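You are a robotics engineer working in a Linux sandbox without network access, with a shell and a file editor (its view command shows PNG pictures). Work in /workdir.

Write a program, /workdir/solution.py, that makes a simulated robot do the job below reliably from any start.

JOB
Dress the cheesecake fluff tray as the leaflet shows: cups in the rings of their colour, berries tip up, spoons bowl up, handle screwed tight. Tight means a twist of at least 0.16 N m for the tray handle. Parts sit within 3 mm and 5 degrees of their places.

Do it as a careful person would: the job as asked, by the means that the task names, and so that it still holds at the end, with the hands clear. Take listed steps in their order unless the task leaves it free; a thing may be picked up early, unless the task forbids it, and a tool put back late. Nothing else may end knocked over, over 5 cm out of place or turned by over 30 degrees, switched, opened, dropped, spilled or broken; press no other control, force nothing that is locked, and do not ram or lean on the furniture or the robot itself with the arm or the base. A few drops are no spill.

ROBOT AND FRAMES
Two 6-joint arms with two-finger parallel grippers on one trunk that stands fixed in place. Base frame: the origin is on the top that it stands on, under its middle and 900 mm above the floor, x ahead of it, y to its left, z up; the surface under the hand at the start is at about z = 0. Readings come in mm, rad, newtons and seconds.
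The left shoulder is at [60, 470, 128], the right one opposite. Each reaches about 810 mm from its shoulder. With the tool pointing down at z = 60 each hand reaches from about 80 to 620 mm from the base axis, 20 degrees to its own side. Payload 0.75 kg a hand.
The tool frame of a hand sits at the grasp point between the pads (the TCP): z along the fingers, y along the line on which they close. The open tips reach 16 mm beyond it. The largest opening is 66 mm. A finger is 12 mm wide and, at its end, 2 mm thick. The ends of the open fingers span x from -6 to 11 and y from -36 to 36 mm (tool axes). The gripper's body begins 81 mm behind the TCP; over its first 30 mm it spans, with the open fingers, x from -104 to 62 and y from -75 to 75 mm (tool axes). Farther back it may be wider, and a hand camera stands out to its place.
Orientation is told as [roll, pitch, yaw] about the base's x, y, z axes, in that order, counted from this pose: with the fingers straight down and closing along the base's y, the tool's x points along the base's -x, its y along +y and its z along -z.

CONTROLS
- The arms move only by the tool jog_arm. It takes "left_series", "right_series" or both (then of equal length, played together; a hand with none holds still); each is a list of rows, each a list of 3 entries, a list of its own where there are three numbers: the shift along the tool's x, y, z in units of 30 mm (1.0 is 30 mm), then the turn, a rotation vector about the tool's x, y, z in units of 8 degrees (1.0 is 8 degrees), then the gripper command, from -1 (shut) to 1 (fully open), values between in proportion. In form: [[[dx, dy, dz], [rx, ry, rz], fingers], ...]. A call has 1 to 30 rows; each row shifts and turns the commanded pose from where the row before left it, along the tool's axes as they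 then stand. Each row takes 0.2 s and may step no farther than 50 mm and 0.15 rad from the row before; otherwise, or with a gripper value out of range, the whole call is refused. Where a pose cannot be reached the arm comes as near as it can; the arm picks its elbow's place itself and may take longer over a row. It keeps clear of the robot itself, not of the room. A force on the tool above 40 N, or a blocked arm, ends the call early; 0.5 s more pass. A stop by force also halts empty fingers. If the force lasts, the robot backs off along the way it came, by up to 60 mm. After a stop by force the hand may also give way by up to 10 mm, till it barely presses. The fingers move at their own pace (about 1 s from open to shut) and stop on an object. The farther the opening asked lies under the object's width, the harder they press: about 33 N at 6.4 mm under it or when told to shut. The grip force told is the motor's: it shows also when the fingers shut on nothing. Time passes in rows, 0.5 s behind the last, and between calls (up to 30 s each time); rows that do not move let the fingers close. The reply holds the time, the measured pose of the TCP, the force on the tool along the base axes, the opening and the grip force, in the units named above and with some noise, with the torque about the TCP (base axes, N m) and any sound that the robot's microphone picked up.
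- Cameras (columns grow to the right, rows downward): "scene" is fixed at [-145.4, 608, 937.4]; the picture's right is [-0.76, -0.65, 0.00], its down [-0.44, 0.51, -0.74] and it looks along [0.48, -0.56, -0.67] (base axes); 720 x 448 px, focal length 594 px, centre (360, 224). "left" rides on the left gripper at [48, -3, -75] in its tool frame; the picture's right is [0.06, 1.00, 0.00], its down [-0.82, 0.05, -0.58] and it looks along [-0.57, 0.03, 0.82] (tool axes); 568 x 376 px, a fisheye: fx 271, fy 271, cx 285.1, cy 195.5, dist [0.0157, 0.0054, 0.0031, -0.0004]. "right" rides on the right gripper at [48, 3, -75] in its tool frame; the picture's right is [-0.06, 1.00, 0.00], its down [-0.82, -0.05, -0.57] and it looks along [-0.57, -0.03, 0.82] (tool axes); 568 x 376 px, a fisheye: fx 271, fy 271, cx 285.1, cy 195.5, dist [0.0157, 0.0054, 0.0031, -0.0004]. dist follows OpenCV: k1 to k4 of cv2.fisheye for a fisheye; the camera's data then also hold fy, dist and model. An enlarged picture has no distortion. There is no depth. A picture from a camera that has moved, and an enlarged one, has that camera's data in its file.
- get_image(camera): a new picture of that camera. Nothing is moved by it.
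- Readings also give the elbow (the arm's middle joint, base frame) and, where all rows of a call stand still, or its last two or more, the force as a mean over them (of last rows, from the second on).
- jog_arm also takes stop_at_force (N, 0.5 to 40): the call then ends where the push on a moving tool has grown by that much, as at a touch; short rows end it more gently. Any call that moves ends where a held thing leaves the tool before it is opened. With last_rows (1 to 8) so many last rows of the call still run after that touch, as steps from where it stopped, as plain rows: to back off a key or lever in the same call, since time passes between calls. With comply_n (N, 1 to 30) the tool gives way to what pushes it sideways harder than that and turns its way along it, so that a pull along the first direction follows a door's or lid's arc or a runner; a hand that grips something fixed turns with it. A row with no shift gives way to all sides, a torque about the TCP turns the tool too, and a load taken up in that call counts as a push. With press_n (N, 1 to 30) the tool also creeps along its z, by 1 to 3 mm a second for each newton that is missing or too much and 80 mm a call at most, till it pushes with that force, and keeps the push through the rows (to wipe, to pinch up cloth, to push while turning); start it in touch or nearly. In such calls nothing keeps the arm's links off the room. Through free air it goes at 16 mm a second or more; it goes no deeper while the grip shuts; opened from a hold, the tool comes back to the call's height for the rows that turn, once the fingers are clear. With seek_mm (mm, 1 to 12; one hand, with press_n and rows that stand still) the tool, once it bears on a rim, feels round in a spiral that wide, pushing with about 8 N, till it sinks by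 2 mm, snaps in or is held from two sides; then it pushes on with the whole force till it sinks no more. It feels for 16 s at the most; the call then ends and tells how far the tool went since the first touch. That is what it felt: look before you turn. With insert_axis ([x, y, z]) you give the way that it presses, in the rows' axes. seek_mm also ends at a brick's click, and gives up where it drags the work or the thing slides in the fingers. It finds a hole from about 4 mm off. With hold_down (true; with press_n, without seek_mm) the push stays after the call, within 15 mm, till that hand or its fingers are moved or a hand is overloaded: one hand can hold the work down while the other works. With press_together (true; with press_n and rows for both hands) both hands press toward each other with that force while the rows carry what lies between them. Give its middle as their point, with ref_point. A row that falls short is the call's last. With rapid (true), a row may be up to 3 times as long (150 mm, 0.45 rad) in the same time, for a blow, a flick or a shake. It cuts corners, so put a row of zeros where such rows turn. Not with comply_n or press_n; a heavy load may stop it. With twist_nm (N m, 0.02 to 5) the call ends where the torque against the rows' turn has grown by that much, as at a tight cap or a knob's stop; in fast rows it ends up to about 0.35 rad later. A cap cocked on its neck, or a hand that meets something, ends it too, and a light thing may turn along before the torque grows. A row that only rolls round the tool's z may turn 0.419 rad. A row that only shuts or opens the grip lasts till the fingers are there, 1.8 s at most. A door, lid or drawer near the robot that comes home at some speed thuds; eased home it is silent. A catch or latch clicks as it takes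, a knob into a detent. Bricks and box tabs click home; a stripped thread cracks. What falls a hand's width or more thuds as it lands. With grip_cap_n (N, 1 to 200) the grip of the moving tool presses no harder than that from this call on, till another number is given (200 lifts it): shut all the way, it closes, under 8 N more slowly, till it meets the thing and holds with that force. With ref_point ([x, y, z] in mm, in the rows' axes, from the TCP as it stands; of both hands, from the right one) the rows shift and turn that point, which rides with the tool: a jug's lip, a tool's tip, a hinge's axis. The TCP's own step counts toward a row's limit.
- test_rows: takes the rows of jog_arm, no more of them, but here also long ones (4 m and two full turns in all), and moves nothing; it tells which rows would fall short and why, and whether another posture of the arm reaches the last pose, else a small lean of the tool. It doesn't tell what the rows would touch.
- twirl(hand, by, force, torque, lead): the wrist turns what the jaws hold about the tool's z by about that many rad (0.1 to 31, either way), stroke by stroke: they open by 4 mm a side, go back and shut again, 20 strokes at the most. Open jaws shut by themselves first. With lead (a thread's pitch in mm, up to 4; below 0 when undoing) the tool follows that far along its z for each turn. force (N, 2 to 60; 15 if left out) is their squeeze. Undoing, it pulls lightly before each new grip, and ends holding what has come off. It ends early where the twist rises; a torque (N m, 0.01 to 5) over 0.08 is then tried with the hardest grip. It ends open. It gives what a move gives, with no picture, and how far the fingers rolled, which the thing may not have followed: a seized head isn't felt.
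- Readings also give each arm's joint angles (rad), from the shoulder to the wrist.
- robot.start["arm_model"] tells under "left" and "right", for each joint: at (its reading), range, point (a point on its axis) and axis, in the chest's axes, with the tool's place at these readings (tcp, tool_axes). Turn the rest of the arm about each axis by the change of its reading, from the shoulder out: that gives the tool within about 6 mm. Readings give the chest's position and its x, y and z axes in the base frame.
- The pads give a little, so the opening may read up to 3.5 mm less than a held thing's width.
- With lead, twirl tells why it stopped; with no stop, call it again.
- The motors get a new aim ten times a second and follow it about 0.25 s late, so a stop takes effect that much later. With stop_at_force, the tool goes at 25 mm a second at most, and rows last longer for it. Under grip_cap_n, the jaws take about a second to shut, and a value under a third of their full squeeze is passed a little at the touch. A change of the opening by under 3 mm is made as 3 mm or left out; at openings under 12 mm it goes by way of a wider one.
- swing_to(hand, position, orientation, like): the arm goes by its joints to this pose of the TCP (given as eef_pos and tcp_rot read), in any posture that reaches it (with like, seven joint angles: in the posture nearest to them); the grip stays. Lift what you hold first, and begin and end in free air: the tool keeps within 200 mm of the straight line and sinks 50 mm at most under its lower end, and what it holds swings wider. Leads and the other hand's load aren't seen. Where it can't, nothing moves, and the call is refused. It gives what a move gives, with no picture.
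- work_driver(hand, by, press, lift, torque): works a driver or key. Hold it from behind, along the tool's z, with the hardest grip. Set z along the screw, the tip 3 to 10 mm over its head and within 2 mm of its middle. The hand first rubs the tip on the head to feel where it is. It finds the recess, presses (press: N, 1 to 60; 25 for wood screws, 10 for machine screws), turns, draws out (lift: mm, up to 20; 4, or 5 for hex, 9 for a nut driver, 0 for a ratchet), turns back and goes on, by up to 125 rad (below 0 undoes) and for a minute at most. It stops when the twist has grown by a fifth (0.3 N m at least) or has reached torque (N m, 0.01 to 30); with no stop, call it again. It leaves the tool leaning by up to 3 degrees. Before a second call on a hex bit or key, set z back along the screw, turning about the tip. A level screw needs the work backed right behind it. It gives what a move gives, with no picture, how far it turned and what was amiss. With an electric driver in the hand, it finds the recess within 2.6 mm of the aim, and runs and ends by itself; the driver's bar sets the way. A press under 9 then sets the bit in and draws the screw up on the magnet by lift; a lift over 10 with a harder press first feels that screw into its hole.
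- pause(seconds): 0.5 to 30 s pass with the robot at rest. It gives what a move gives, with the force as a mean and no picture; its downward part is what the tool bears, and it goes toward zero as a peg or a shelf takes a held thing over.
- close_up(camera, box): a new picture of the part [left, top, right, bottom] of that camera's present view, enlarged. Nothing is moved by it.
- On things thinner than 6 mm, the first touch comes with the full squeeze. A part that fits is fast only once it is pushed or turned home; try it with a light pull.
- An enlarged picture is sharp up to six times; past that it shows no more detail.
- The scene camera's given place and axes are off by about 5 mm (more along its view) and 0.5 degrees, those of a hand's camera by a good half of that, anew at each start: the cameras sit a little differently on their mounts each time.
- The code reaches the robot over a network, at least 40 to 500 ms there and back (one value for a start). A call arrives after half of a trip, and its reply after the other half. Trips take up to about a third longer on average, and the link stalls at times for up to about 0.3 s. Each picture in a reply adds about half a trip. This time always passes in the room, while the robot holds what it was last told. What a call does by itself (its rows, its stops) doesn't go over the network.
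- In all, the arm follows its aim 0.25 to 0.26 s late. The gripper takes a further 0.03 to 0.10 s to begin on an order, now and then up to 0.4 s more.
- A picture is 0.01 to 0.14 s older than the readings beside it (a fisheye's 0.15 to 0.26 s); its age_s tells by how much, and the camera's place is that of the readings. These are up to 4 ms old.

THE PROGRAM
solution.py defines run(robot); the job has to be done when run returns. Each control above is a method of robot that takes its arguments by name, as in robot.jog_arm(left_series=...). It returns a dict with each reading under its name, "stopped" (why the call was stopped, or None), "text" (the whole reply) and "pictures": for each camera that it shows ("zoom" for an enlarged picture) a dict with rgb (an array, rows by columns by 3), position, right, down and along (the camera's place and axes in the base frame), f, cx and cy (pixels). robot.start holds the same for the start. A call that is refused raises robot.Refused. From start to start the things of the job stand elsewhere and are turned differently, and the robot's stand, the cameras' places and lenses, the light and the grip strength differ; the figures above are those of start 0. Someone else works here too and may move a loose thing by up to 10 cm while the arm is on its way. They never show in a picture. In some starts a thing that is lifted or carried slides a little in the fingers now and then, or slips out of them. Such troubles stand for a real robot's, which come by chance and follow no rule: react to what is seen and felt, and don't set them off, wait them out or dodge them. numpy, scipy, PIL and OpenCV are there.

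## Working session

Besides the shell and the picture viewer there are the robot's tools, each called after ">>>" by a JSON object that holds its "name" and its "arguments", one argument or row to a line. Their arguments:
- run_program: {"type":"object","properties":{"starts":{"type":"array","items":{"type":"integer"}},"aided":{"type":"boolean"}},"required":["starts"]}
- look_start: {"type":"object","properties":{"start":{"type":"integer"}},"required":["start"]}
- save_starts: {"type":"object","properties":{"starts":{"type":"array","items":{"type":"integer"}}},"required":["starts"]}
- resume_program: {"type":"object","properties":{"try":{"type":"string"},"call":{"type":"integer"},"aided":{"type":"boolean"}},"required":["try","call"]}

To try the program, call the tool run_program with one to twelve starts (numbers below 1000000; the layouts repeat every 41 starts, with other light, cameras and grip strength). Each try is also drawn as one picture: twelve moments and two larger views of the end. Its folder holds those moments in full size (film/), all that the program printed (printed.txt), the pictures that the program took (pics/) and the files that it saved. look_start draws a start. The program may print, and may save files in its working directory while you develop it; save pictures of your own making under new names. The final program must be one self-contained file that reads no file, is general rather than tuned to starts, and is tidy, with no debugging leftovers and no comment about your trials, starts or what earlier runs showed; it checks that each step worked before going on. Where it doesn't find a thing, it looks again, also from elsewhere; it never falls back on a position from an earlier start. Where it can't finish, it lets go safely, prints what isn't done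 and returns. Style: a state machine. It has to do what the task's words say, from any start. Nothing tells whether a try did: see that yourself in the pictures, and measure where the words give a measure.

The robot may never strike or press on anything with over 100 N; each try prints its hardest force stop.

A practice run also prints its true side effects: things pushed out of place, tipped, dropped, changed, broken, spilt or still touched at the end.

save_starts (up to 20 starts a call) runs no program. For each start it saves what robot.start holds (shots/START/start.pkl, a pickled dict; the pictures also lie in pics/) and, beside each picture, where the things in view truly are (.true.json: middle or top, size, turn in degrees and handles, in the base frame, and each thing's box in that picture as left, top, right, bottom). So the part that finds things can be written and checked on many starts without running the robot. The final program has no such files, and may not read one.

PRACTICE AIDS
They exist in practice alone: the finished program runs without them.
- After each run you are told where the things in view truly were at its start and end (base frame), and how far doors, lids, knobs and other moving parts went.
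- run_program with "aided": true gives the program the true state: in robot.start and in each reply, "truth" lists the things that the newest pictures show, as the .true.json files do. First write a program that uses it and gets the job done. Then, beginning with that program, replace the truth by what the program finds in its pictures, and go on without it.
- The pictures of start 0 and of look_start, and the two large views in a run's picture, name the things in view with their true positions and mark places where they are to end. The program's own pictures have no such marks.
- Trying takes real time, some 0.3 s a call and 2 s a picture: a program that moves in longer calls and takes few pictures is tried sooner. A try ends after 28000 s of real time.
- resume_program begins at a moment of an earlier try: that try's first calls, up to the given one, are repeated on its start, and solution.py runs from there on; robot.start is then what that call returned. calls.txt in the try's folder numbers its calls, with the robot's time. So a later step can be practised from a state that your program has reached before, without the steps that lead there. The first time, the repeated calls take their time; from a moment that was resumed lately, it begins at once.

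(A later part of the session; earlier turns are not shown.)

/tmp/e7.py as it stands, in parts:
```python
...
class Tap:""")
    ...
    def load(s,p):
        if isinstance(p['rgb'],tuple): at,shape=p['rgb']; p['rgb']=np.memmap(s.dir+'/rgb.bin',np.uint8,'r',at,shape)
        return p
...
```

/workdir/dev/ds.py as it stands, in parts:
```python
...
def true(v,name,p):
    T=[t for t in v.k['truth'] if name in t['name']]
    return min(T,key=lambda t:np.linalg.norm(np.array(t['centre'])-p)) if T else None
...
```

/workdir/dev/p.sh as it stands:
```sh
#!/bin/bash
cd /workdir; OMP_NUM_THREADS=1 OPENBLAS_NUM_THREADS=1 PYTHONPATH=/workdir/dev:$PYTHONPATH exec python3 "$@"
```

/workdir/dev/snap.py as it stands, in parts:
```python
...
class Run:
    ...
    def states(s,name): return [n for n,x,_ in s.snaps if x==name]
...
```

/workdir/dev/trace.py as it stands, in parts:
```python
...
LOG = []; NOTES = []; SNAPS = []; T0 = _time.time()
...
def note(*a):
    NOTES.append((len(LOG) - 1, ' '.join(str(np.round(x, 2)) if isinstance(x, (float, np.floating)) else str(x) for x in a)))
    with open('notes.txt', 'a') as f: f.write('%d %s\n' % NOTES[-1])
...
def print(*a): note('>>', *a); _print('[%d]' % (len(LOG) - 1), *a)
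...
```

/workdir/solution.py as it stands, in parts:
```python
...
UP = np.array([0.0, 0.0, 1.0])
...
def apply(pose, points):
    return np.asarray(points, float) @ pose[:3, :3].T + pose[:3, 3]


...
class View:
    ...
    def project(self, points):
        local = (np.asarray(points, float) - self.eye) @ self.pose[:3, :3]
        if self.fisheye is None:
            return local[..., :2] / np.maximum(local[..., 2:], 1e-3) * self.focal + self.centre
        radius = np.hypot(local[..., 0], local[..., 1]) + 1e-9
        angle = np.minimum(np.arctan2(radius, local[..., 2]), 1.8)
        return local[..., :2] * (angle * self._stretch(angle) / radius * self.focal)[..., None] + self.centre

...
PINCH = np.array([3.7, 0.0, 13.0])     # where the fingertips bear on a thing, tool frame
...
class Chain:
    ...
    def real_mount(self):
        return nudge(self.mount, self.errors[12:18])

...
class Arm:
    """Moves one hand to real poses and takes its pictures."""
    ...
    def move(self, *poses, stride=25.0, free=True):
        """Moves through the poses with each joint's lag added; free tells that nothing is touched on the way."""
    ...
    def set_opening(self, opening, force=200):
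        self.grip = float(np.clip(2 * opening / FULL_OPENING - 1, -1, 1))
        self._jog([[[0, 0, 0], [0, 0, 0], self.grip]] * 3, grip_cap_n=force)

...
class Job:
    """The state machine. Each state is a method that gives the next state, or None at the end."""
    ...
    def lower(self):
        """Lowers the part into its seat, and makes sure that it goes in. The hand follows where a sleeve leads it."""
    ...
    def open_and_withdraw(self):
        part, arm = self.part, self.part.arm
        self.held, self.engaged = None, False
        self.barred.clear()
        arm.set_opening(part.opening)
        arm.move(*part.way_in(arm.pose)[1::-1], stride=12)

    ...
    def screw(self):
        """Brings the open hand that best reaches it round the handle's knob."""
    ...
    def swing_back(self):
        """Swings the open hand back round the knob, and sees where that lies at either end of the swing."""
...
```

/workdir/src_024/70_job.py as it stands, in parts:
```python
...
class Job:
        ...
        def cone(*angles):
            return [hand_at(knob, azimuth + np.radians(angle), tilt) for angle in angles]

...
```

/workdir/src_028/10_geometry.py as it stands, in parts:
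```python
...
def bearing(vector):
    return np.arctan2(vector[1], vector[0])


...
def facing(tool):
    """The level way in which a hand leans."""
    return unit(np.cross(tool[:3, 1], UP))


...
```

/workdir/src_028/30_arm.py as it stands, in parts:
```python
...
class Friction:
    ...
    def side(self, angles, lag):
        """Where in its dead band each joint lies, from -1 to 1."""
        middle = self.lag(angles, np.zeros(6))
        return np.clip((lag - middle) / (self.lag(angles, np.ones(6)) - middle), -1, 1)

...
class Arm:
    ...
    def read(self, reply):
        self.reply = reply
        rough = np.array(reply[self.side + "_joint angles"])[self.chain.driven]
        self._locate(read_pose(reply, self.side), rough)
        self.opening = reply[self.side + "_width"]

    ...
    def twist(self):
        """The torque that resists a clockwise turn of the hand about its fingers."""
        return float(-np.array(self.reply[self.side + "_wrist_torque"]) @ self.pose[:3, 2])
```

```bash
cd /workdir; ls start0 start0/pics shots | head -40; ls shots/0/pics 2>/dev/null; python3 - <<'E'
import json,glob
f=sorted(glob.glob('/workdir/shots/0/**/*scene*.true.json',recursive=True))
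print(f)
d=json.load(open(f[0]))
print(type(d), d.keys() if isinstance(d,dict) else len(d))
L=d if isinstance(d,list) else d.get('things')
for t in L:
    if 'spoon' in t['name'] or 'tray' in t['name']: print(t)
E
grep -n "^SPOON\|^SLEEVE\|^TUBE\|^DECK\|^BOARD" -A2 src/*.py | head -40
```

```text
shots:
0
1
10
11
12
13
14
15
16
17
18
19
2
20
21
22
23
24
25
26
27
28
29
3
30
4
5
6
7
8
9

start0:
pics

start0/pics:
000_left.json
000_left.png
000_right.json
000_left.json
000_left.png
000_left.true.json
000_right.json
000_right.png
000_right.true.json
000_scene.json
000_scene.png
000_scene.true.json
['/workdir/shots/0/pics/000_scene.true.json']
<class 'dict'> dict_keys(['time_s', 'things'])
{'name': 'round serving tray', 'centre': [325.0, -10.0, 87.0], 'size': [240.0, 240.0, 46.0], 'yaw': -90.0, 'tilt': 0, 'foot_top_z': [64.0, 110.0], 'box': [315, 231, 439, 336]}
{'name': 'tasting spoon', 'centre': [435.0, -194.0, 116.0], 'size': [20.0, 4.0, 103.0], 'yaw': -90.0, 'tilt': 1, 'foot_top_z': [64.0, 168.0], 'box': [389, 179, 395, 207]}
{'name': 'tasting spoon', 'centre': [435.0, -228.0, 116.0], 'size': [20.0, 4.0, 103.0], 'yaw': -90.0, 'tilt': 1, 'foot_top_z': [64.0, 168.0], 'box': [399, 171, 405, 200]}
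{'name': 'tasting spoon', 'centre': [435.0, -262.0, 116.0], 'size': [20.0, 4.0, 103.0], 'yaw': -90.0, 'tilt': 1, 'foot_top_z': [64.0, 168.0], 'box': [408, 164, 414, 192]}
{'name': 'tasting spoon', 'centre': [435.0, -296.0, 116.0], 'size': [20.0, 4.0, 103.0], 'yaw': -90.0, 'tilt': 1, 'foot_top_z': [64.0, 168.0], 'box': [417, 157, 423, 185]}
{'name': 'tasting spoon', 'centre': [435.0, -330.0, 116.0], 'size': [20.0, 4.0, 103.0], 'yaw': -90.0, 'tilt': 1, 'foot_top_z': [64.0, 168.0], 'box': [426, 150, 432, 178]}
{'name': 'tasting spoon', 'centre': [435.0, -364.0, 116.0], 'size': [20.0, 4.0, 103.0], 'yaw': -90.0, 'tilt': 1, 'foot_top_z': [64.0, 168.0], 'box': [434, 144, 441, 172]}
src/40_tray.py:3:BOARD = 64.0                # height of the board that everything stands on
src/40_tray.py:4:DECK = BOARD + 18.0         # the tray's upper face
src/40_tray.py-5-TRAY_RADIUS, RING_RADIUS = 120.0, 29.0
src/40_tray.py:6:DECK_COLOUR = np.array([156.0, 175.0, 185.0])
src/40_tray.py-7-WELLS = 80.0 * around(6)    # tray frame: origin on the deck, x through a vanilla ring
src/40_tray.py:8:SLEEVES = 104.0 * around(12)[1::2]
src/40_tray.py-9-
src/40_tray.py-10-
--
src/45_shapes.py:74:SPOON = Shape([(3.9, 0), (3.5, 28), (2.5, 73), (6, 76), (9, 81.5), (10, 88), (9, 94.5), (6, 100), (2.2, 102.6)],
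src/45_shapes.py-75-              thickness=[1.25, 1.25, 1.25, 0.9, 0.7, 0.7, 0.7, 0.7, 0.6])
src/45_shapes.py-76-HANDLE = Shape([(9, 0), (9, 12), (5, 19), (5, 111), (10, 112), (14, 118), (15, 132), (12, 142)],
--
src/45_shapes.py:78:TUBE = Shape([(9, 0), (9, 26)], [(8.8, 26), (5.6, 26), (4.5, 25)], facets=24)
src/45_shapes.py:79:SLEEVE = Shape([(7.9, 0), (7.9, 28)], [(7.9, 28), (6.5, 28), (4.6, 26.5)], facets=24)
src/45_shapes.py-80-RING = Shape([(29, -0.1), (29, 0)], [(22.6, 0)], facets=48)
src/45_shapes.py-81-PLATE = Shape([(120, -10), (120, 0)], [(120, 0)], facets=144)
```

View /workdir/runs/029_start70/film.png

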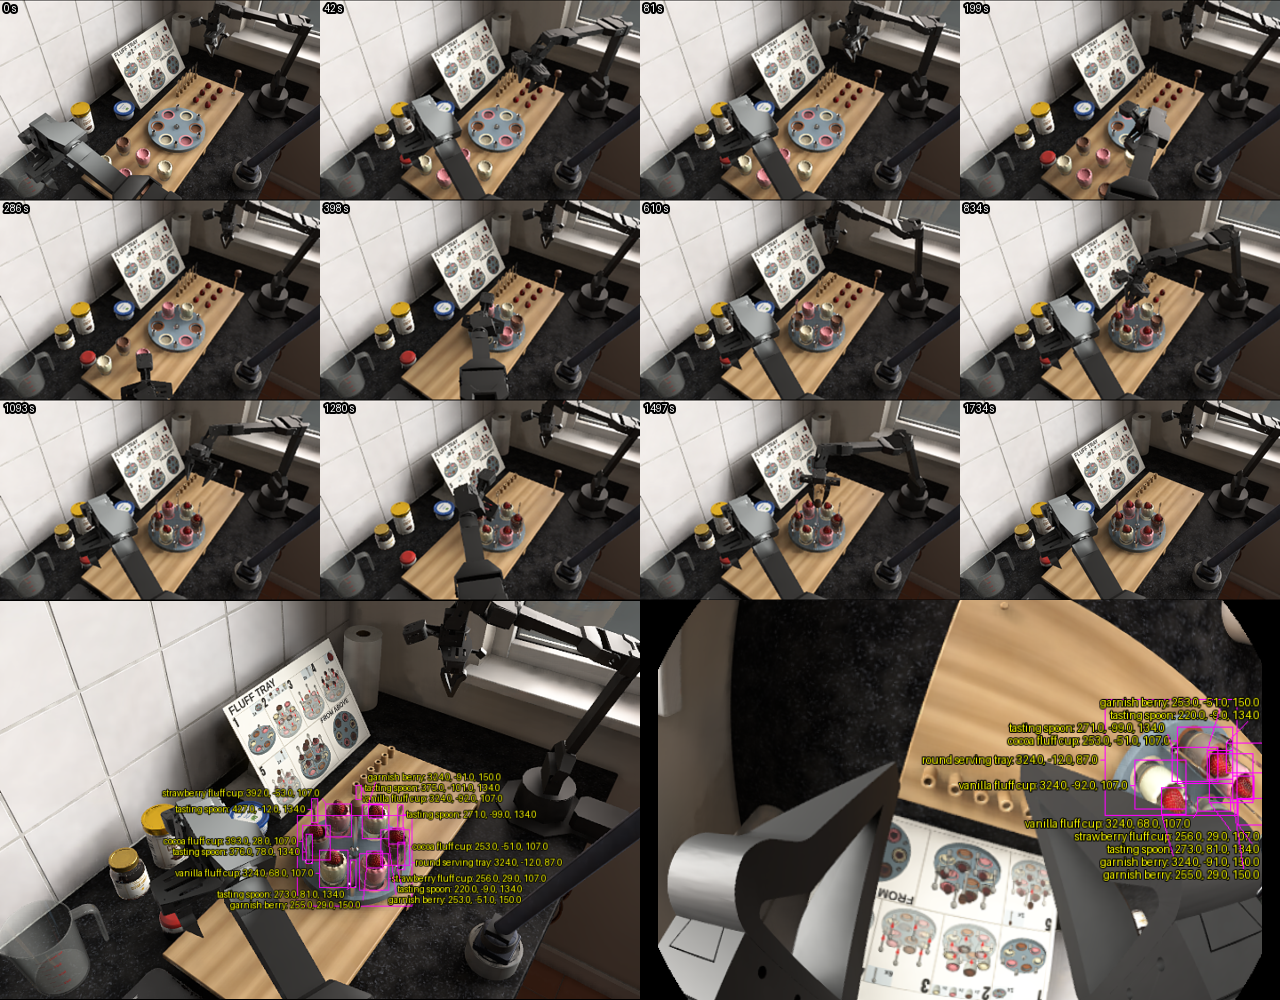

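```bash
cd /workdir; for d in runs/028_* runs/029_*; do echo -n "$(basename $d | cut -c5-) "; grep "   stroke" $d/notes.txt | awk '$3>=12' | sed 's/.*stroke //; s/miss \[[^]]*\]//' | tr '\n' ';' | cut -c1-200; echo; done; sed -n '/^_judge/,$p' dev/trace.py | grep -n TW
```

```text
start41 12 True  [0.18, 0.24, 0.25, 0.29];

start48 12 True  [0.18, 0.52];

start52 12 True  [0.23, 0.21, 0.31];

start82 12 True  [0.24, 0.39];

start85 12 True  [0.25, 0.33];

start87 12 True  [0.22, 0.4];

start90 12 True  [0.16, 0.25, 0.25, 0.13, 0.37];

start94 12 True  [0.21, 0.32];

start42 12 True  [0.16, 0.27];

start45 12 True  [0.27, 0.38];

start47 12 True  [0.22, 0.4];

start50 12 True  [0.08, 0.1, 0.25, 0.4];

start51 12 True  [0.19, 0.34];

start55 12 True  [0.19, 0.39];

start56 12 True  [0.19, 0.35];

start58 12 True  [0.17, 0.37];

start60 12 True  [0.22, 0.29];

start69 12 True  [0.25, 0.47];

start70 12 True  [0.24, 0.24, 0.07, 0.26, 0.17, 0.19, 0.22, 0.14, 0.18, 0.14, 0.28];

start71 12 True  [0.16, 0.3];

41:def _tw(arm): r = _twist(arm); TW.append(round(r, 2)); return r
42:Arm.twist = _tw; TW = []
```

```bash
cd /workdir; cat dev/scr.py | head -40; cat dev/snap.py; grep -n "class Cone" -A32 src/50_room.py; awk '$1>=930' runs/029_start70/notes.txt | grep "stroke  \|   stroke\|ends\|judge ha" | cut -c1-170 | tail -30
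```

```text
import sys,re; from snap import *
name=sys.argv[1]; r=Run(name); verbose=len(sys.argv)>2
for n in r.states('screw'):
    end=[x[0] for x in r.snaps if x[0]>n][0]; j=r.job(n,'screw'); side=j.part.arm.side; last=None
    for k in range(n,end+1):
        e=r.log[k]; R=e['reply']; T=R.get('truth') or []
        if e['name']!='jog_arm' or side+'_series' not in e['args']: continue
        s=' '.join('%d,%d/%d'%(*t['centre'][:2],t['tilt']) for t in T if 'spoon' in t['name']); tr=' '.join('%d,%d@%d'%(*t['centre'][:2],t['yaw']) for t in T if 'tray' in t['name'])
        rows=e['args'][side+'_series']
        if verbose or (s,tr)!=last: print(k,len(rows),e['args'].get('grip_cap_n',''),'w%.1f'%R[side+'_width'],np.array(R[side+'_contact_force']).round(),'%.2f'%R[side+'_wrist_torque'][2],tr,'|',s if (s,tr)!=last else '')
        last=(s,tr)
import sys,pickle,io,os,time,numpy as np,cv2
sys.path.insert(0,'/workdir/dev'); import sol; from sol import *
from mont import montage
from ds import canvas,dots,crop
from ft import draw
np.set_printoptions(precision=1,suppress=True,linewidth=200)
class Run:
    def __init__(s,name):
        import glob; d=sorted(glob.glob('/workdir/runs/'+name+'*'))[0]; f=d+'/log2.pkl' if os.path.exists(d+'/log2.pkl') else d+'/log.pkl'
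        s.log,s.fits,s.snaps=pickle.load(open(f,'rb')); s.name=name; s.dir=d
        for p in s.log[0]['reply']['pictures'].values(): s.load(p)
    def load(s,p):
        if isinstance(p['rgb'],tuple): at,shape=p['rgb']; p['rgb']=np.memmap(s.dir+'/rgb.bin',np.uint8,'r',at,shape)
        return p
    def view(s,n):
        e=s.log[n]; pic=s.load(list(e['reply']['pictures'].values())[0]); v=View(pic,e['view']['pose']); v.__dict__.update(e['view']); v.n=n; v.truth=e['reply'].get('truth'); v.label='%s %d'%(s.name,n); return v
    def job(s,n,state=None,k=-1):
        n,name,data=[x for x in s.snaps if x[0]==n and state in (None,x[1])][k]
        class Rb:
            class Refused(Exception): pass
            start=s.log[0]['reply']; i=n
            def __getattr__(r,name):
                def call(**k):
                    Rb.i+=1
                    while name in('get_image','close_up') and s.log[Rb.i]['name'] not in ('get_image','close_up'): Rb.i+=1
                    if name not in('get_image','close_up') and s.log[Rb.i]['name'] in ('get_image','close_up'):
                        Rb.i-=1
                    for p in s.log[Rb.i]['reply']['pictures'].values(): s.load(p)
                    return s.log[Rb.i]['reply']
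                return call
        rb=Rb()
        class U(pickle.Unpickler):
            def persistent_load(u,p):
                if p[0]=='robot': return rb
                if p[0]=='view': return s.view(p[1]) if p[1] is not None else View(s.log[0]['reply']['pictures']['left'],np.eye(4))
                if p[0]=='global': return getattr(sol,p[1])
                return p[1]
        return U(io.BytesIO(data)).load()
    def states(s,name): return [n for n,x,_ in s.snaps if x==name]
    def shown(s,n,scale=1.5,cropit=True):
        v=s.view(n); im=canvas(v,scale); P=[]
        for f,c in zip([f for f in s.fits if f['n']==n],[(0,255,0),(255,0,255),(255,255,0),(0,128,255)]*9): dots(im,f['pixels'],scale,c,.8); P.append(f['pixels'])
        cv2.putText(im,str(n),(5,15),0,.5,(0,255,255)); return im
151:class Cone:
152-    """The poses of a leaning hand that swings clockwise about a point, by the share of the swing done.
153-
154-    ends holds the point as the arm finds it at the swing's beginning and at its end.
155-    """
156-
157-    SWEEP = np.radians(110)
158-
159-    def __init__(self, arm, point, tilt):
160-        self.azimuth, self.tilt, self.ends = bearing(point - arm.chain.shoulder), tilt, [point, point]
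161-
162-    def __call__(self, *shares):
163-        first, last = self.ends
164-        return [hand_at(first + share * (last - first), self.azimuth + (0.5 - share) * self.SWEEP, self.tilt)
165-                for share in shares]
166-
167-
168-def vantage(arm, point, azimuth, slant, distance):
169-    """The tool pose whose camera sees a point, clear of the fingers, from this far and this slant off the vertical."""
170-    rotation = hand_rotation(azimuth, slant - np.radians(12))
171-    way = heading(azimuth) * np.sin(slant) - UP * np.cos(slant)
172-    return frame(point - distance * way - rotation @ arm.chain.mount[:3, 3], rotation)
173-
174-
964 stroke   
967    stroke 3 False miss [-0.1  0.1  0.3] []
971    ends [315.1 -10.3 210.7] [ 0.5 -0.7  0. ] right miss [-0.4 -0.3 -0.2]
971 stroke   
974    stroke 4 False miss [-1.1  0.5 -1. ] []
978    ends [314.9 -10.6 210.6] [ 0.6 -0.5  0.1] right miss [-0.5  0.4  0.1]
978 stroke   
981    stroke 5 False miss [-0.4  1.   0.3] []
986    ends [314.8 -10.8 210. ] [ 0.7 -0.5 -0. ] right miss [-0.4 -0.6 -0.2]
986 stroke   
989    stroke 6 False miss [-0.9  1.  -1.6] []
994    ends [314.7 -10.6 209.6] [ 0.7 -0.7  0. ] right miss [-0.7  0.1  0.2]
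994 stroke   
997    stroke 7 False miss [-0.4 -0.1  0.8] []
1002    ends [314.6 -11.  208.9] [ 1.  -0.3  0.3] right miss [-0.4 -0.6 -0.7]
1002 stroke   
1005    stroke 8 False miss [-1.2  0.8 -2. ] []
1010    ends [314.6 -10.9 208.9] [ 0.6 -0.5  0.2] right miss [-0.7 -0.2  0.7]
1010 stroke   
1013    stroke 9 False miss [-1.1  0.9 -2.9] []
1019    ends [314.5 -11.1 208.6] [ 0.5 -0.6 -0. ] right miss [ 0.  -0.3 -1.1]
1019 stroke   
1022    stroke 10 False miss [-1.2  0.4 -1.6] []
1028    ends [314.3 -11.4 208. ] [ 0.9 -0.3  0.3] right miss [-1.5 -0.3 -1.6]
1028 stroke   
1031    stroke 11 False miss [ 0.1  0.1 -1.8] []
1034    ends [314.  -11.5 208.2] [ 1.  -0.6  0.2] right miss [-0.6 -0.1  0.7]
1034 stroke   
1048    stroke 12 True miss [-16.8  -0.9  52.9] [0.24, 0.24, 0.07, 0.26, 0.17, 0.19, 0.22, 0.14, 0.18, 0.14, 0.28]
1076    judge ha [316. -11.] 0.66 [ 0.  -0.2 -4.6] 0.1 true None
```

```bash
cd /workdir; cat > dev/tw.py <<'E'
import sys,glob; from snap import *
for name in sys.argv[1:]:
    r=Run(name); n0=r.states('screw')[0]; j=r.job(r.states('swing_back')[0],'swing_back'); arm=j.part.arm; side=arm.side
    last=r.states('stroke')[-1]; end=[x[0] for x in r.snaps if x[0]>last][0]
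    print(name,side)
    for k in range(n0,len(r.log)):
        e=r.log[k]; R=e['reply']; T=R.get('truth') or []
        h=[t for t in T if 'handle' in t['name']]
        if e['name']=='jog_arm' and side+'_series' in e['args'] and k<=end:
            arm.read(R); rows=e['args'][side+'_series']
            print(' ',k,len(rows),e['args'].get('grip_cap_n',''),'w%.1f g%.0f'%(arm.opening,R[side+'_grip_force']),'az %.0f'%np.degrees(bearing(facing(arm.pose))),np.array(R[side+'_contact_force']).round(),np.array(R[side+'_wrist_torque']).tolist(),'tw %.2f'%arm.twist(),[(t['centre'],t['yaw']) for t in h], R.get('sound') or '')
        elif h: print(' ',k,e['name'],[(t['centre'],t['yaw'],t['foot_top_z']) for t in h])
E
bash dev/p.sh dev/tw.py 029_start70 | tail -52 | cut -c1-170
```

```text
  985 2  w44.5 g0 az 116 [3. 4. 3.] [-0.15, 0.0, 0.02] tw -0.01 [] 
  986 2  w44.5 g0 az 116 [-7. -8. -4.] [0.11, -0.14, -0.02] tw 0.06 [] 
  987 3 8 w28.3 g7 az 116 [ 1. -0.  4.] [-0.15, 0.09, 0.04] tw -0.03 [] 
  988 24  w28.3 g7 az 6 [ -2. -12.  -6.] [0.24, -0.03, 0.2] tw 0.08 [] 
  989 3 200 w44.3 g0 az 6 [-1. -8. -3.] [0.13, -0.02, 0.12] tw 0.05 [] 
  991 22  w44.3 g0 az 116 [-7. -8. -4.] [0.08, -0.17, -0.15] tw -0.05 [] 
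  993 2  w44.3 g0 az 116 [-5. -8. -3.] [0.09, -0.14, -0.09] tw -0.01 [] 
  994 2  w44.3 g0 az 116 [-5. -5. -2.] [0.04, -0.14, -0.07] tw 0.00 [] 
  995 3 8 w28.6 g8 az 116 [-5. -8. -0.] [0.21, -0.18, -0.09] tw 0.03 [] 
  996 24  w28.3 g7 az 6 [-1. -9. -1.] [0.21, -0.03, 0.13] tw 0.02 [] 
  997 3 200 w44.3 g0 az 6 [-1. -4. -0.] [-0.08, 0.06, -0.05] tw -0.01 [] 
  999 22  w44.3 g0 az 116 [-6. -9. -4.] [0.1, -0.16, -0.13] tw -0.03 [] 
  1001 2  w44.3 g0 az 116 [5. 6. 1.] [0.04, -0.03, 0.0] tw 0.02 [] 
  1002 2  w44.3 g0 az 116 [-7. -9. -5.] [0.13, -0.16, -0.02] tw 0.07 [] 
  1003 3 8 w28.6 g7 az 116 [-6. -7.  0.] [0.2, -0.2, -0.09] tw 0.04 [] 
  1004 24  w28.3 g7 az 6 [-2. -9. -2.] [0.23, -0.04, 0.16] tw 0.05 [] 
  1005 3 200 w44.3 g0 az 6 [-0. -3. -0.] [-0.04, 0.08, 0.0] tw 0.01 [] 
  1007 22  w44.3 g0 az 116 [-8. -7. -5.] [0.1, -0.13, -0.11] tw -0.03 [] 
  1009 2  w44.3 g0 az 116 [-4. -6. -2.] [0.01, -0.08, -0.08] tw -0.04 [] 
  1010 2  w44.3 g0 az 116 [-2. -2.  2.] [-0.12, 0.01, -0.02] tw -0.04 [] 
  1011 3 8 w28.3 g8 az 116 [1. 1. 5.] [-0.21, 0.08, 0.05] tw -0.03 [] 
  1012 24  w28.3 g7 az 6 [ -2. -10.  -5.] [0.29, 0.02, 0.12] tw -0.02 [] 
  1013 3 200 w44.3 g0 az 6 [-3. -9. -4.] [0.17, -0.01, 0.05] tw -0.03 [] 
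  1015 22  w44.3 g0 az 116 [-6. -8. -3.] [0.05, -0.13, -0.04] tw 0.03 [] 
  1017 2  w44.3 g0 az 116 [-7. -8. -4.] [0.14, -0.14, -0.1] tw -0.01 [] 
  1018 2  w44.3 g0 az 116 [-7. -7. -4.] [0.12, -0.15, -0.05] tw 0.04 [] 
  1019 2  w44.3 g0 az 116 [-5. -6. -3.] [0.08, -0.11, -0.04] tw 0.02 [] 
  1020 3 8 w28.6 g7 az 116 [2. 2. 4.] [-0.17, 0.06, 0.04] tw -0.02 [] 
  1021 24  w28.3 g8 az 6 [ -3. -12.  -6.] [0.18, 0.02, 0.18] tw 0.08 [] 
  1022 3 200 w44.3 g0 az 6 [-2. -8. -3.] [0.0, 0.07, 0.02] tw 0.02 [] 
  1024 22  w44.3 g0 az 116 [-6. -8. -4.] [0.12, -0.12, -0.06] tw 0.02 [] 
  1026 2  w44.3 g0 az 116 [-6. -7. -5.] [0.13, -0.15, -0.08] tw 0.01 [] 
  1027 2  w44.3 g0 az 116 [1. 2. 4.] [-0.2, 0.03, 0.03] tw -0.02 [] 
  1028 2  w44.3 g0 az 116 [-7. -8. -4.] [0.09, -0.17, -0.02] tw 0.07 [] 
  1029 3 8 w28.1 g7 az 116 [1. 1. 3.] [-0.18, 0.06, 0.09] tw 0.02 [] 
  1030 24  w28.1 g8 az 6 [ -2. -12.  -5.] [0.21, 0.0, 0.18] tw 0.07 [] 
  1031 3 200 w44.1 g0 az 6 [-2. -8. -4.] [0.0, -0.1, 0.03] tw 0.03 [] 
  1033 22  w44.1 g0 az 116 [-6. -8. -4.] [0.12, -0.16, -0.07] tw 0.02 [] 
  1035 3 200 w27.9 g20 az 116 [0. 0. 2.] [-0.17, 0.08, 0.04] tw -0.03 [] 
  1036 4  w27.9 g20 az 107 [ 9. 10.  4.] [-0.13, 0.19, 0.37] tw 0.24 [] 
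  1037 5  w28.1 g20 az 97 [10. 12.  3.] [-0.08, 0.13, 0.34] tw 0.24 [] 
  1038 4  w27.9 g20 az 87 [ 9. 11.  2.] [-0.13, 0.16, 0.15] tw 0.07 [] 
  1039 4  w27.9 g20 az 77 [ 8. 10.  2.] [-0.11, 0.08, 0.31] tw 0.26 [] 
  1040 4  w28.1 g20 az 66 [ 8. 10.  2.] [-0.14, 0.18, 0.24] tw 0.17 [] 
  1041 4  w27.9 g20 az 56 [-1. -5. -4.] [0.14, -0.01, 0.25] tw 0.19 [] 
  1042 4  w28.1 g20 az 46 [-2. -9. -6.] [0.2, 0.0, 0.31] tw 0.22 [] 
  1043 4  w27.9 g20 az 36 [-1. -9. -5.] [0.21, -0.01, 0.23] tw 0.14 [] 
  1044 4  w28.1 g20 az 26 [-1. -9. -6.] [0.27, -0.02, 0.31] tw 0.18 [] 
  1045 4  w27.9 g20 az 16 [-1. -8. -6.] [0.17, -0.01, 0.23] tw 0.14 [] 
  1046 4  w27.9 g20 az 7 [ -3. -12.  -6.] [0.16, 0.01, 0.39] tw 0.28 [] 
  1047 3 200 w44.1 g0 az 6 [-3. -9. -4.] [0.09, -0.08, 0.09] tw 0.05 [] 
  1048 7  w44.1 g0 az 6 [ 0. -1. -4.] [0.19, -0.02, 0.13] tw 0.04 [] 
```

```bash
cd /workdir; cat > dev/tw2.py <<'E'
import sys,glob; from snap import *
for d in sorted(sum([glob.glob('/workdir/runs/%s*'%p) for p in sys.argv[1:]],[])):
    r=Run(os.path.basename(d))
    if not r.states('stroke'): continue
    j=r.job(r.states('swing_back')[0],'swing_back'); arm=j.part.arm; side=arm.side
    S=r.states('stroke'); light=[]; back=[]; firm=[]; g=None
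    for k in range(S[0],len(r.log)):
        e=r.log[k]; R=e['reply']
        if e['name']!='jog_arm' or side+'_series' not in e['args']: continue
        arm.read(R); rows=e['args'][side+'_series']
        if k>S[-1]+16: break
        if len(rows)>15: (light if arm.opening<33 else back).append(arm.twist())
        elif R[side+'_grip_force']>12 and arm.opening>24 and arm.opening<33 and 'grip_cap_n' not in e['args']: firm.append(round(arm.twist(),2)); g=R[side+'_grip_force']; w=arm.opening
    other=max(e['reply'].get(side+'_grip_force',0) for e in r.log[:S[0]])
    print(r.name[:11],side[0],'g %.0f (%.0f) w %.1f'%(g,other,w),'back %.2f±%.2f'%(np.mean(back[:11]),np.std(back[:11])),'light %.2f %.2f'%(np.mean(light[:6]),np.mean(light[8:11])),firm)
E
bash dev/p.sh dev/tw2.py 026 027 028 029 | cut -c1-170
```

```text
026_start13 l g 24 (24) w 28.1 back -0.01±0.02 light 0.03 0.04 [0.23, 0.28]
026_start16 l g 27 (28) w 28.1 back -0.01±0.02 light -0.01 0.04 [0.22, 0.35]
026_start20 r g 30 (31) w 27.7 back -0.00±0.02 light 0.03 0.08 [0.2, 0.27]
026_start21 l g 26 (27) w 28.3 back 0.00±0.01 light 0.03 0.06 [0.25, 0.34]
026_start22 r g 33 (34) w 28.1 back 0.00±0.03 light 0.03 0.03 [0.14, 0.23, 0.28]
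026_start23 r g 27 (28) w 28.2 back 0.01±0.01 light 0.01 0.05 [0.17, 0.25, 0.23, 0.21, 0.25, 0.23, 0.35]
026_start24 r g 23 (23) w 28.2 back -0.00±0.02 light 0.02 0.03 [0.21, 0.21, 0.1, 0.19, 0.18, 0.13, 0.31]
026_start25 r g 32 (33) w 28.1 back -0.00±0.02 light 0.01 0.05 [0.29]
026_start26 r g 31 (31) w 27.9 back 0.00±0.02 light 0.03 0.06 [0.17, 0.24, 0.23, 0.23, 0.29]
026_start27 r g 32 (33) w 27.8 back -0.02±0.02 light 0.04 0.07 [0.26, 0.39]
027_start13 l g 24 (24) w 28.1 back -0.02±0.02 light 0.04 0.02 [0.18, 0.24, 0.29]
027_start16 l g 26 (28) w 28.1 back -0.01±0.02 light 0.03 0.07 [0.24, 0.32]
027_start21 l g 26 (27) w 27.9 back -0.00±0.02 light 0.01 0.03 [0.24, 0.33]
027_start41 r g 32 (34) w 27.8 back -0.01±0.03 light 0.02 0.07 [0.22, 0.32]
027_start43 l g 33 (34) w 24.8 back 0.00±0.02 light 0.01 0.08 [0.25, 0.35]
027_start44 r g 32 (33) w 27.9 back -0.01±0.02 light 0.04 0.05 [0.22, 0.33]
027_start48 l g 33 (34) w 28.1 back 0.02±0.02 light 0.03 0.09 [0.16, 0.37]
027_start52 l g 27 (28) w 28.1 back -0.01±0.03 light 0.04 0.03 [0.2, 0.2, 0.36]
028_start41 r g 34 (34) w 27.8 back -0.01±0.02 light 0.02 0.07 [0.18, 0.24, 0.25, 0.29]
028_start48 l g 33 (33) w 27.7 back 0.02±0.02 light 0.04 0.08 [0.18, 0.52]
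028_start52 l g 27 (28) w 28.1 back -0.01±0.02 light 0.04 0.05 [0.23, 0.21, 0.31]
028_start82 r g 33 (34) w 27.6 back -0.01±0.02 light 0.01 0.08 [0.24, 0.39]
028_start85 r g 24 (26) w 28.3 back -0.02±0.02 light 0.04 0.07 [0.25, 0.33]
028_start87 r g 33 (34) w 27.9 back 0.00±0.02 light 0.02 0.06 [0.22, 0.4]
028_start90 r g 27 (28) w 27.8 back -0.03±0.02 light 0.01 0.04 [0.16, 0.25, 0.25, 0.13, 0.37]
028_start94 r g 29 (30) w 28.1 back 0.00±0.02 light 0.03 0.04 [0.21, 0.32]
029_start42 r g 31 (33) w 27.7 back -0.01±0.02 light 0.03 0.06 [0.16, 0.27]
029_start45 r g 28 (29) w 27.6 back -0.02±0.02 light 0.03 0.03 [0.27, 0.38]
029_start47 r g 32 (33) w 27.3 back -0.01±0.02 light 0.02 0.07 [0.22, 0.4]
029_start50 r g 33 (34) w 27.7 back -0.01±0.02 light 0.05 0.07 [0.08, 0.1, 0.25, 0.4]
029_start51 r g 33 (34) w 28.4 back -0.02±0.02 light 0.02 0.08 [0.19, 0.34]
029_start55 r g 33 (34) w 27.5 back -0.01±0.02 light 0.02 0.08 [0.19, 0.39]
029_start56 r g 33 (34) w 27.4 back 0.00±0.02 light 0.02 0.03 [0.19, 0.35]
029_start58 r g 25 (26) w 27.8 back -0.00±0.03 light 0.02 0.06 [0.17, 0.37]
029_start60 l g 33 (34) w 27.5 back -0.02±0.03 light 0.03 0.05 [0.22, 0.29]
029_start69 r g 30 (31) w 27.8 back -0.02±0.01 light 0.02 0.05 [0.25, 0.47]
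029_start70 r g 20 (21) w 27.9 back -0.01±0.03 light 0.04 0.04 [0.24, 0.24, 0.07, 0.26, 0.17, 0.19, 0.22, 0.14, 0.18, 0.14, 0.28]
029_start71 r g 24 (25) w 27.9 back -0.02±0.03 light 0.00 0.05 [0.16, 0.3]
```

```bash
cd /workdir; sed -n '/^_judge/,$p' dev/trace.py | cut -c1-220; cat dev/build.sh
```

```text
_judge = Job.judge
def _j(job, seat, views, closely):
    p = seat.part; st = STATE[0]; STATE[0] = 'search' if st == 'inspect' else st; _observe = observe; got = []
    def ob(*a, **k): got.append(_observe(*a, **k)); return got[-1]
    globals()['observe'] = ob
    try: r = _judge(job, seat, views, closely)
    finally: globals()['observe'] = _observe; STATE[0] = st
    pose, score, _ = got[0]; t = truth_near(p.name, p.middle); m = UP * p.shape.height / 2
    note('   judge', p.name[:2], job.table.spot(seat)[:2].round(), '%.2f' % score, apply(pose, m) - job.table.spot(seat) - m, '%.1f' % np.degrees(lean(pose)), 'true', t and (*t['centre'], t['tilt']))
    return r
Job.judge = _j
_roll = Job.roll_call
def _r(job, views, *a):
    st = STATE[0]; STATE[0] = 'roll'; _observe = observe; got = []
    def ob(*a, **k): got.append((a[1][0][1][:3, 3], _observe(*a, **k))); return got[-1][1]
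    globals()['observe'] = ob
    try: r = _roll(job, views, *a)
    finally: globals()['observe'] = _observe; STATE[0] = st
    note('   roll', ' '.join('%.2f/%.1f' % g[1:] for p, g in got if g[2] > 0.5)); return r
Job.roll_call = _r
_examine = Job.examine
def _e(job, pose):
    r = _examine(job, pose); m = UP * job.part.shape.height / 2
    note('   examine', apply(pose, m), '%.0f' % np.degrees(lean(pose)), '->', r and (job.part.lost, job.part.middle, round(np.degrees(lean(job.part.pose))), round(np.degrees(bearing(job.part.pose[:3, 2]))))); return r
Job.examine = _e
_any = Table.find_anywhere
def _a(table, *a):
    r = _any(table, *a); note('   candidates', ' '.join('%.2f(%d,%d,%d|%d)' % (s, *p[:3, 3], np.degrees(lean(p))) for s, p in r[:4])); return r
Table.find_anywhere = _a
_lie = lie_of_berry
def lie_of_berry(views, point, others):
    r = _lie(views, point, others); note('   lie', apply(r, UP * 13), '%d@%d' % (np.degrees(lean(r)), np.degrees(bearing(r[:3, 2])))); return r
_om = off_middle
def off_middle(view, berry, cup, others):
    r = _om(view, berry, cup, others); b, c = truth_near('berry', apply(berry, UP * 16)), truth_near('cup', apply(cup, UP * 33))
    note('   off', cup[:2, 3].round(), r[0] if r[0] is None else r[0][:2], r[1], 'true', b and c and (np.subtract(b['centre'], c['centre'])[:2], b['tilt'])); return r
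_sd = seed_density
def seed_density(view, point):
    r = _sd(view, point); note('   seeds', r, 'slant %d' % np.degrees(np.arccos(unit(view.eye - point)[2])), 'scale %.1f' % view.scale(point)); return r
_twist = Arm.twist
def _tw(arm): r = _twist(arm); TW.append(round(r, 2)); return r
Arm.twist = _tw; TW = []
DROPS = {}
_carry = Job.carry
def carry(job):
    p = job.part; k = DROPS.get(p.name)
    if k is not None and job.seat:
        DROPS[p.name] = k - 1
        if k == 0:
            arm = p.arm; room = Room(BOARD, job.table.posts(p)); sp = np.vstack([hand_spheres(arm.opening), carried(job.held, p.spheres())])
            way = [arm.pose] + (room.route(arm, arm.angles, shifted(job.goal, UP * p.over) @ invert(job.held), sp) or [])
            steps = [(i, q) for i, (a, b) in enumerate(zip(way, way[1:])) for q in between(a, b, 10)]
            i, q = steps[int(RNG.uniform(0.05, 1) * len(steps))]
            arm.move(*way[1:i + 1], q); arm.set_opening(min(65, arm.opening + 9), 200); arm.set_opening(0, 200)
            raise Trouble('TEST drop at %s' % (arm.pose @ job.held)[:3, 3])
    return _carry(job)
Job.carry = carry
def epilogue(job, tap):
    pass
def prologue(job, tap):
    pass
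def run(robot):
    tap = Tap(robot); job = Job(tap)
    global RNG; RNG = np.random.default_rng(int(np.asarray(robot.start['pictures']['scene']['rgb'], int).sum()))
    try: prologue(job, tap); job.run(); epilogue(job, tap)
    except BaseException: print(_tb.format_exc()[-1500:])
    _pickle.dump((LOG, FITS, SNAPS), open('log.pkl', 'wb'))
    W = {}
    for e in LOG: W.setdefault(e['name'], []).append(e['t1'] - e['t0'])
    print('wall %d cpu %d' % (_time.time() - T0, _time.process_time()), {k: (len(v), round(sum(v))) for k, v in W.items()})
#!/bin/bash
# build.sh [extra files]  -> solution.py ; also dev/sol.py (library without extras)
cd /workdir; cat src/[0-9]*.py > dev/sol.py; cat src/[0-9]*.py "$@" > solution.py; python3 -m py_compile solution.py && rm -rf __pycache__
```

```bash
cd /workdir; cat > dev/yaw.py <<'E'


def _peek(arm, point):
    arm.lens.pose = arm.pose @ arm.chain.real_mount()
    c = np.clip(arm.lens.project(np.atleast_2d(point))[0], 14, arm.lens.size - 14)
    arm.robot.close_up(camera=arm.side, box=[int(v) for v in np.r_[c - 12, c + 12]])
    T = LOG[-1]['reply'].get('truth') or []
    return [(t['name'].split()[-1], t['centre'], t['yaw'], t['tilt']) for t in T if 'handle' in t['name'] or 'serving' in t['name']]
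_tw0 = Arm.twist
def _tw2(arm):
    r = _tw0(arm); txt = arm.reply['text']; snd = [l for l in txt.split('\n') if 'sound' in l.lower() or 'hear' in l.lower()]
    note('   YAW firm %.2f' % r, _peek(arm, apply(arm.pose, PINCH) + UP * 15), snd); return r
Arm.twist = _tw2
_sk = Job.sight_knob
def _sk2(job, knob):
    if job.strokes >= 6: note('   YAW light', job.strokes, _peek(job.part.arm, knob + UP * 15))
    return _sk(job, knob)
Job.sight_knob = _sk2
def epilogue(job, tap):
    note('EPILOGUE')
    job.part = job.table.seats[-1].part; job.screw(); job.swing_back(); arm = job.part.arm
    arm.set_opening(0, 200)
    for pair in np.linspace(0, 1, 23)[1:].reshape(-1, 2)[:8]:
        arm.move(*job.cone(*pair), free=False); arm.twist()
    arm.set_opening(job.part.opening); note('   YAW open', _peek(arm, apply(arm.pose, PINCH) + UP * 15)); arm.set_opening(0, 200)
    for s in np.linspace(16 / 22, 8 / 22, 17)[1:]:
        arm.move(*job.cone(s), free=False); arm.twist()
    job.open_and_withdraw()
E
bash dev/build.sh dev/trace.py dev/yaw.py; tail -3 solution.py; grep -n "^def run" solution.py
```

```text
    for s in np.linspace(16 / 22, 8 / 22, 17)[1:]:
        arm.move(*job.cone(s), free=False); arm.twist()
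    job.open_and_withdraw()
2655:def run(robot):
2796:def run(robot):
```

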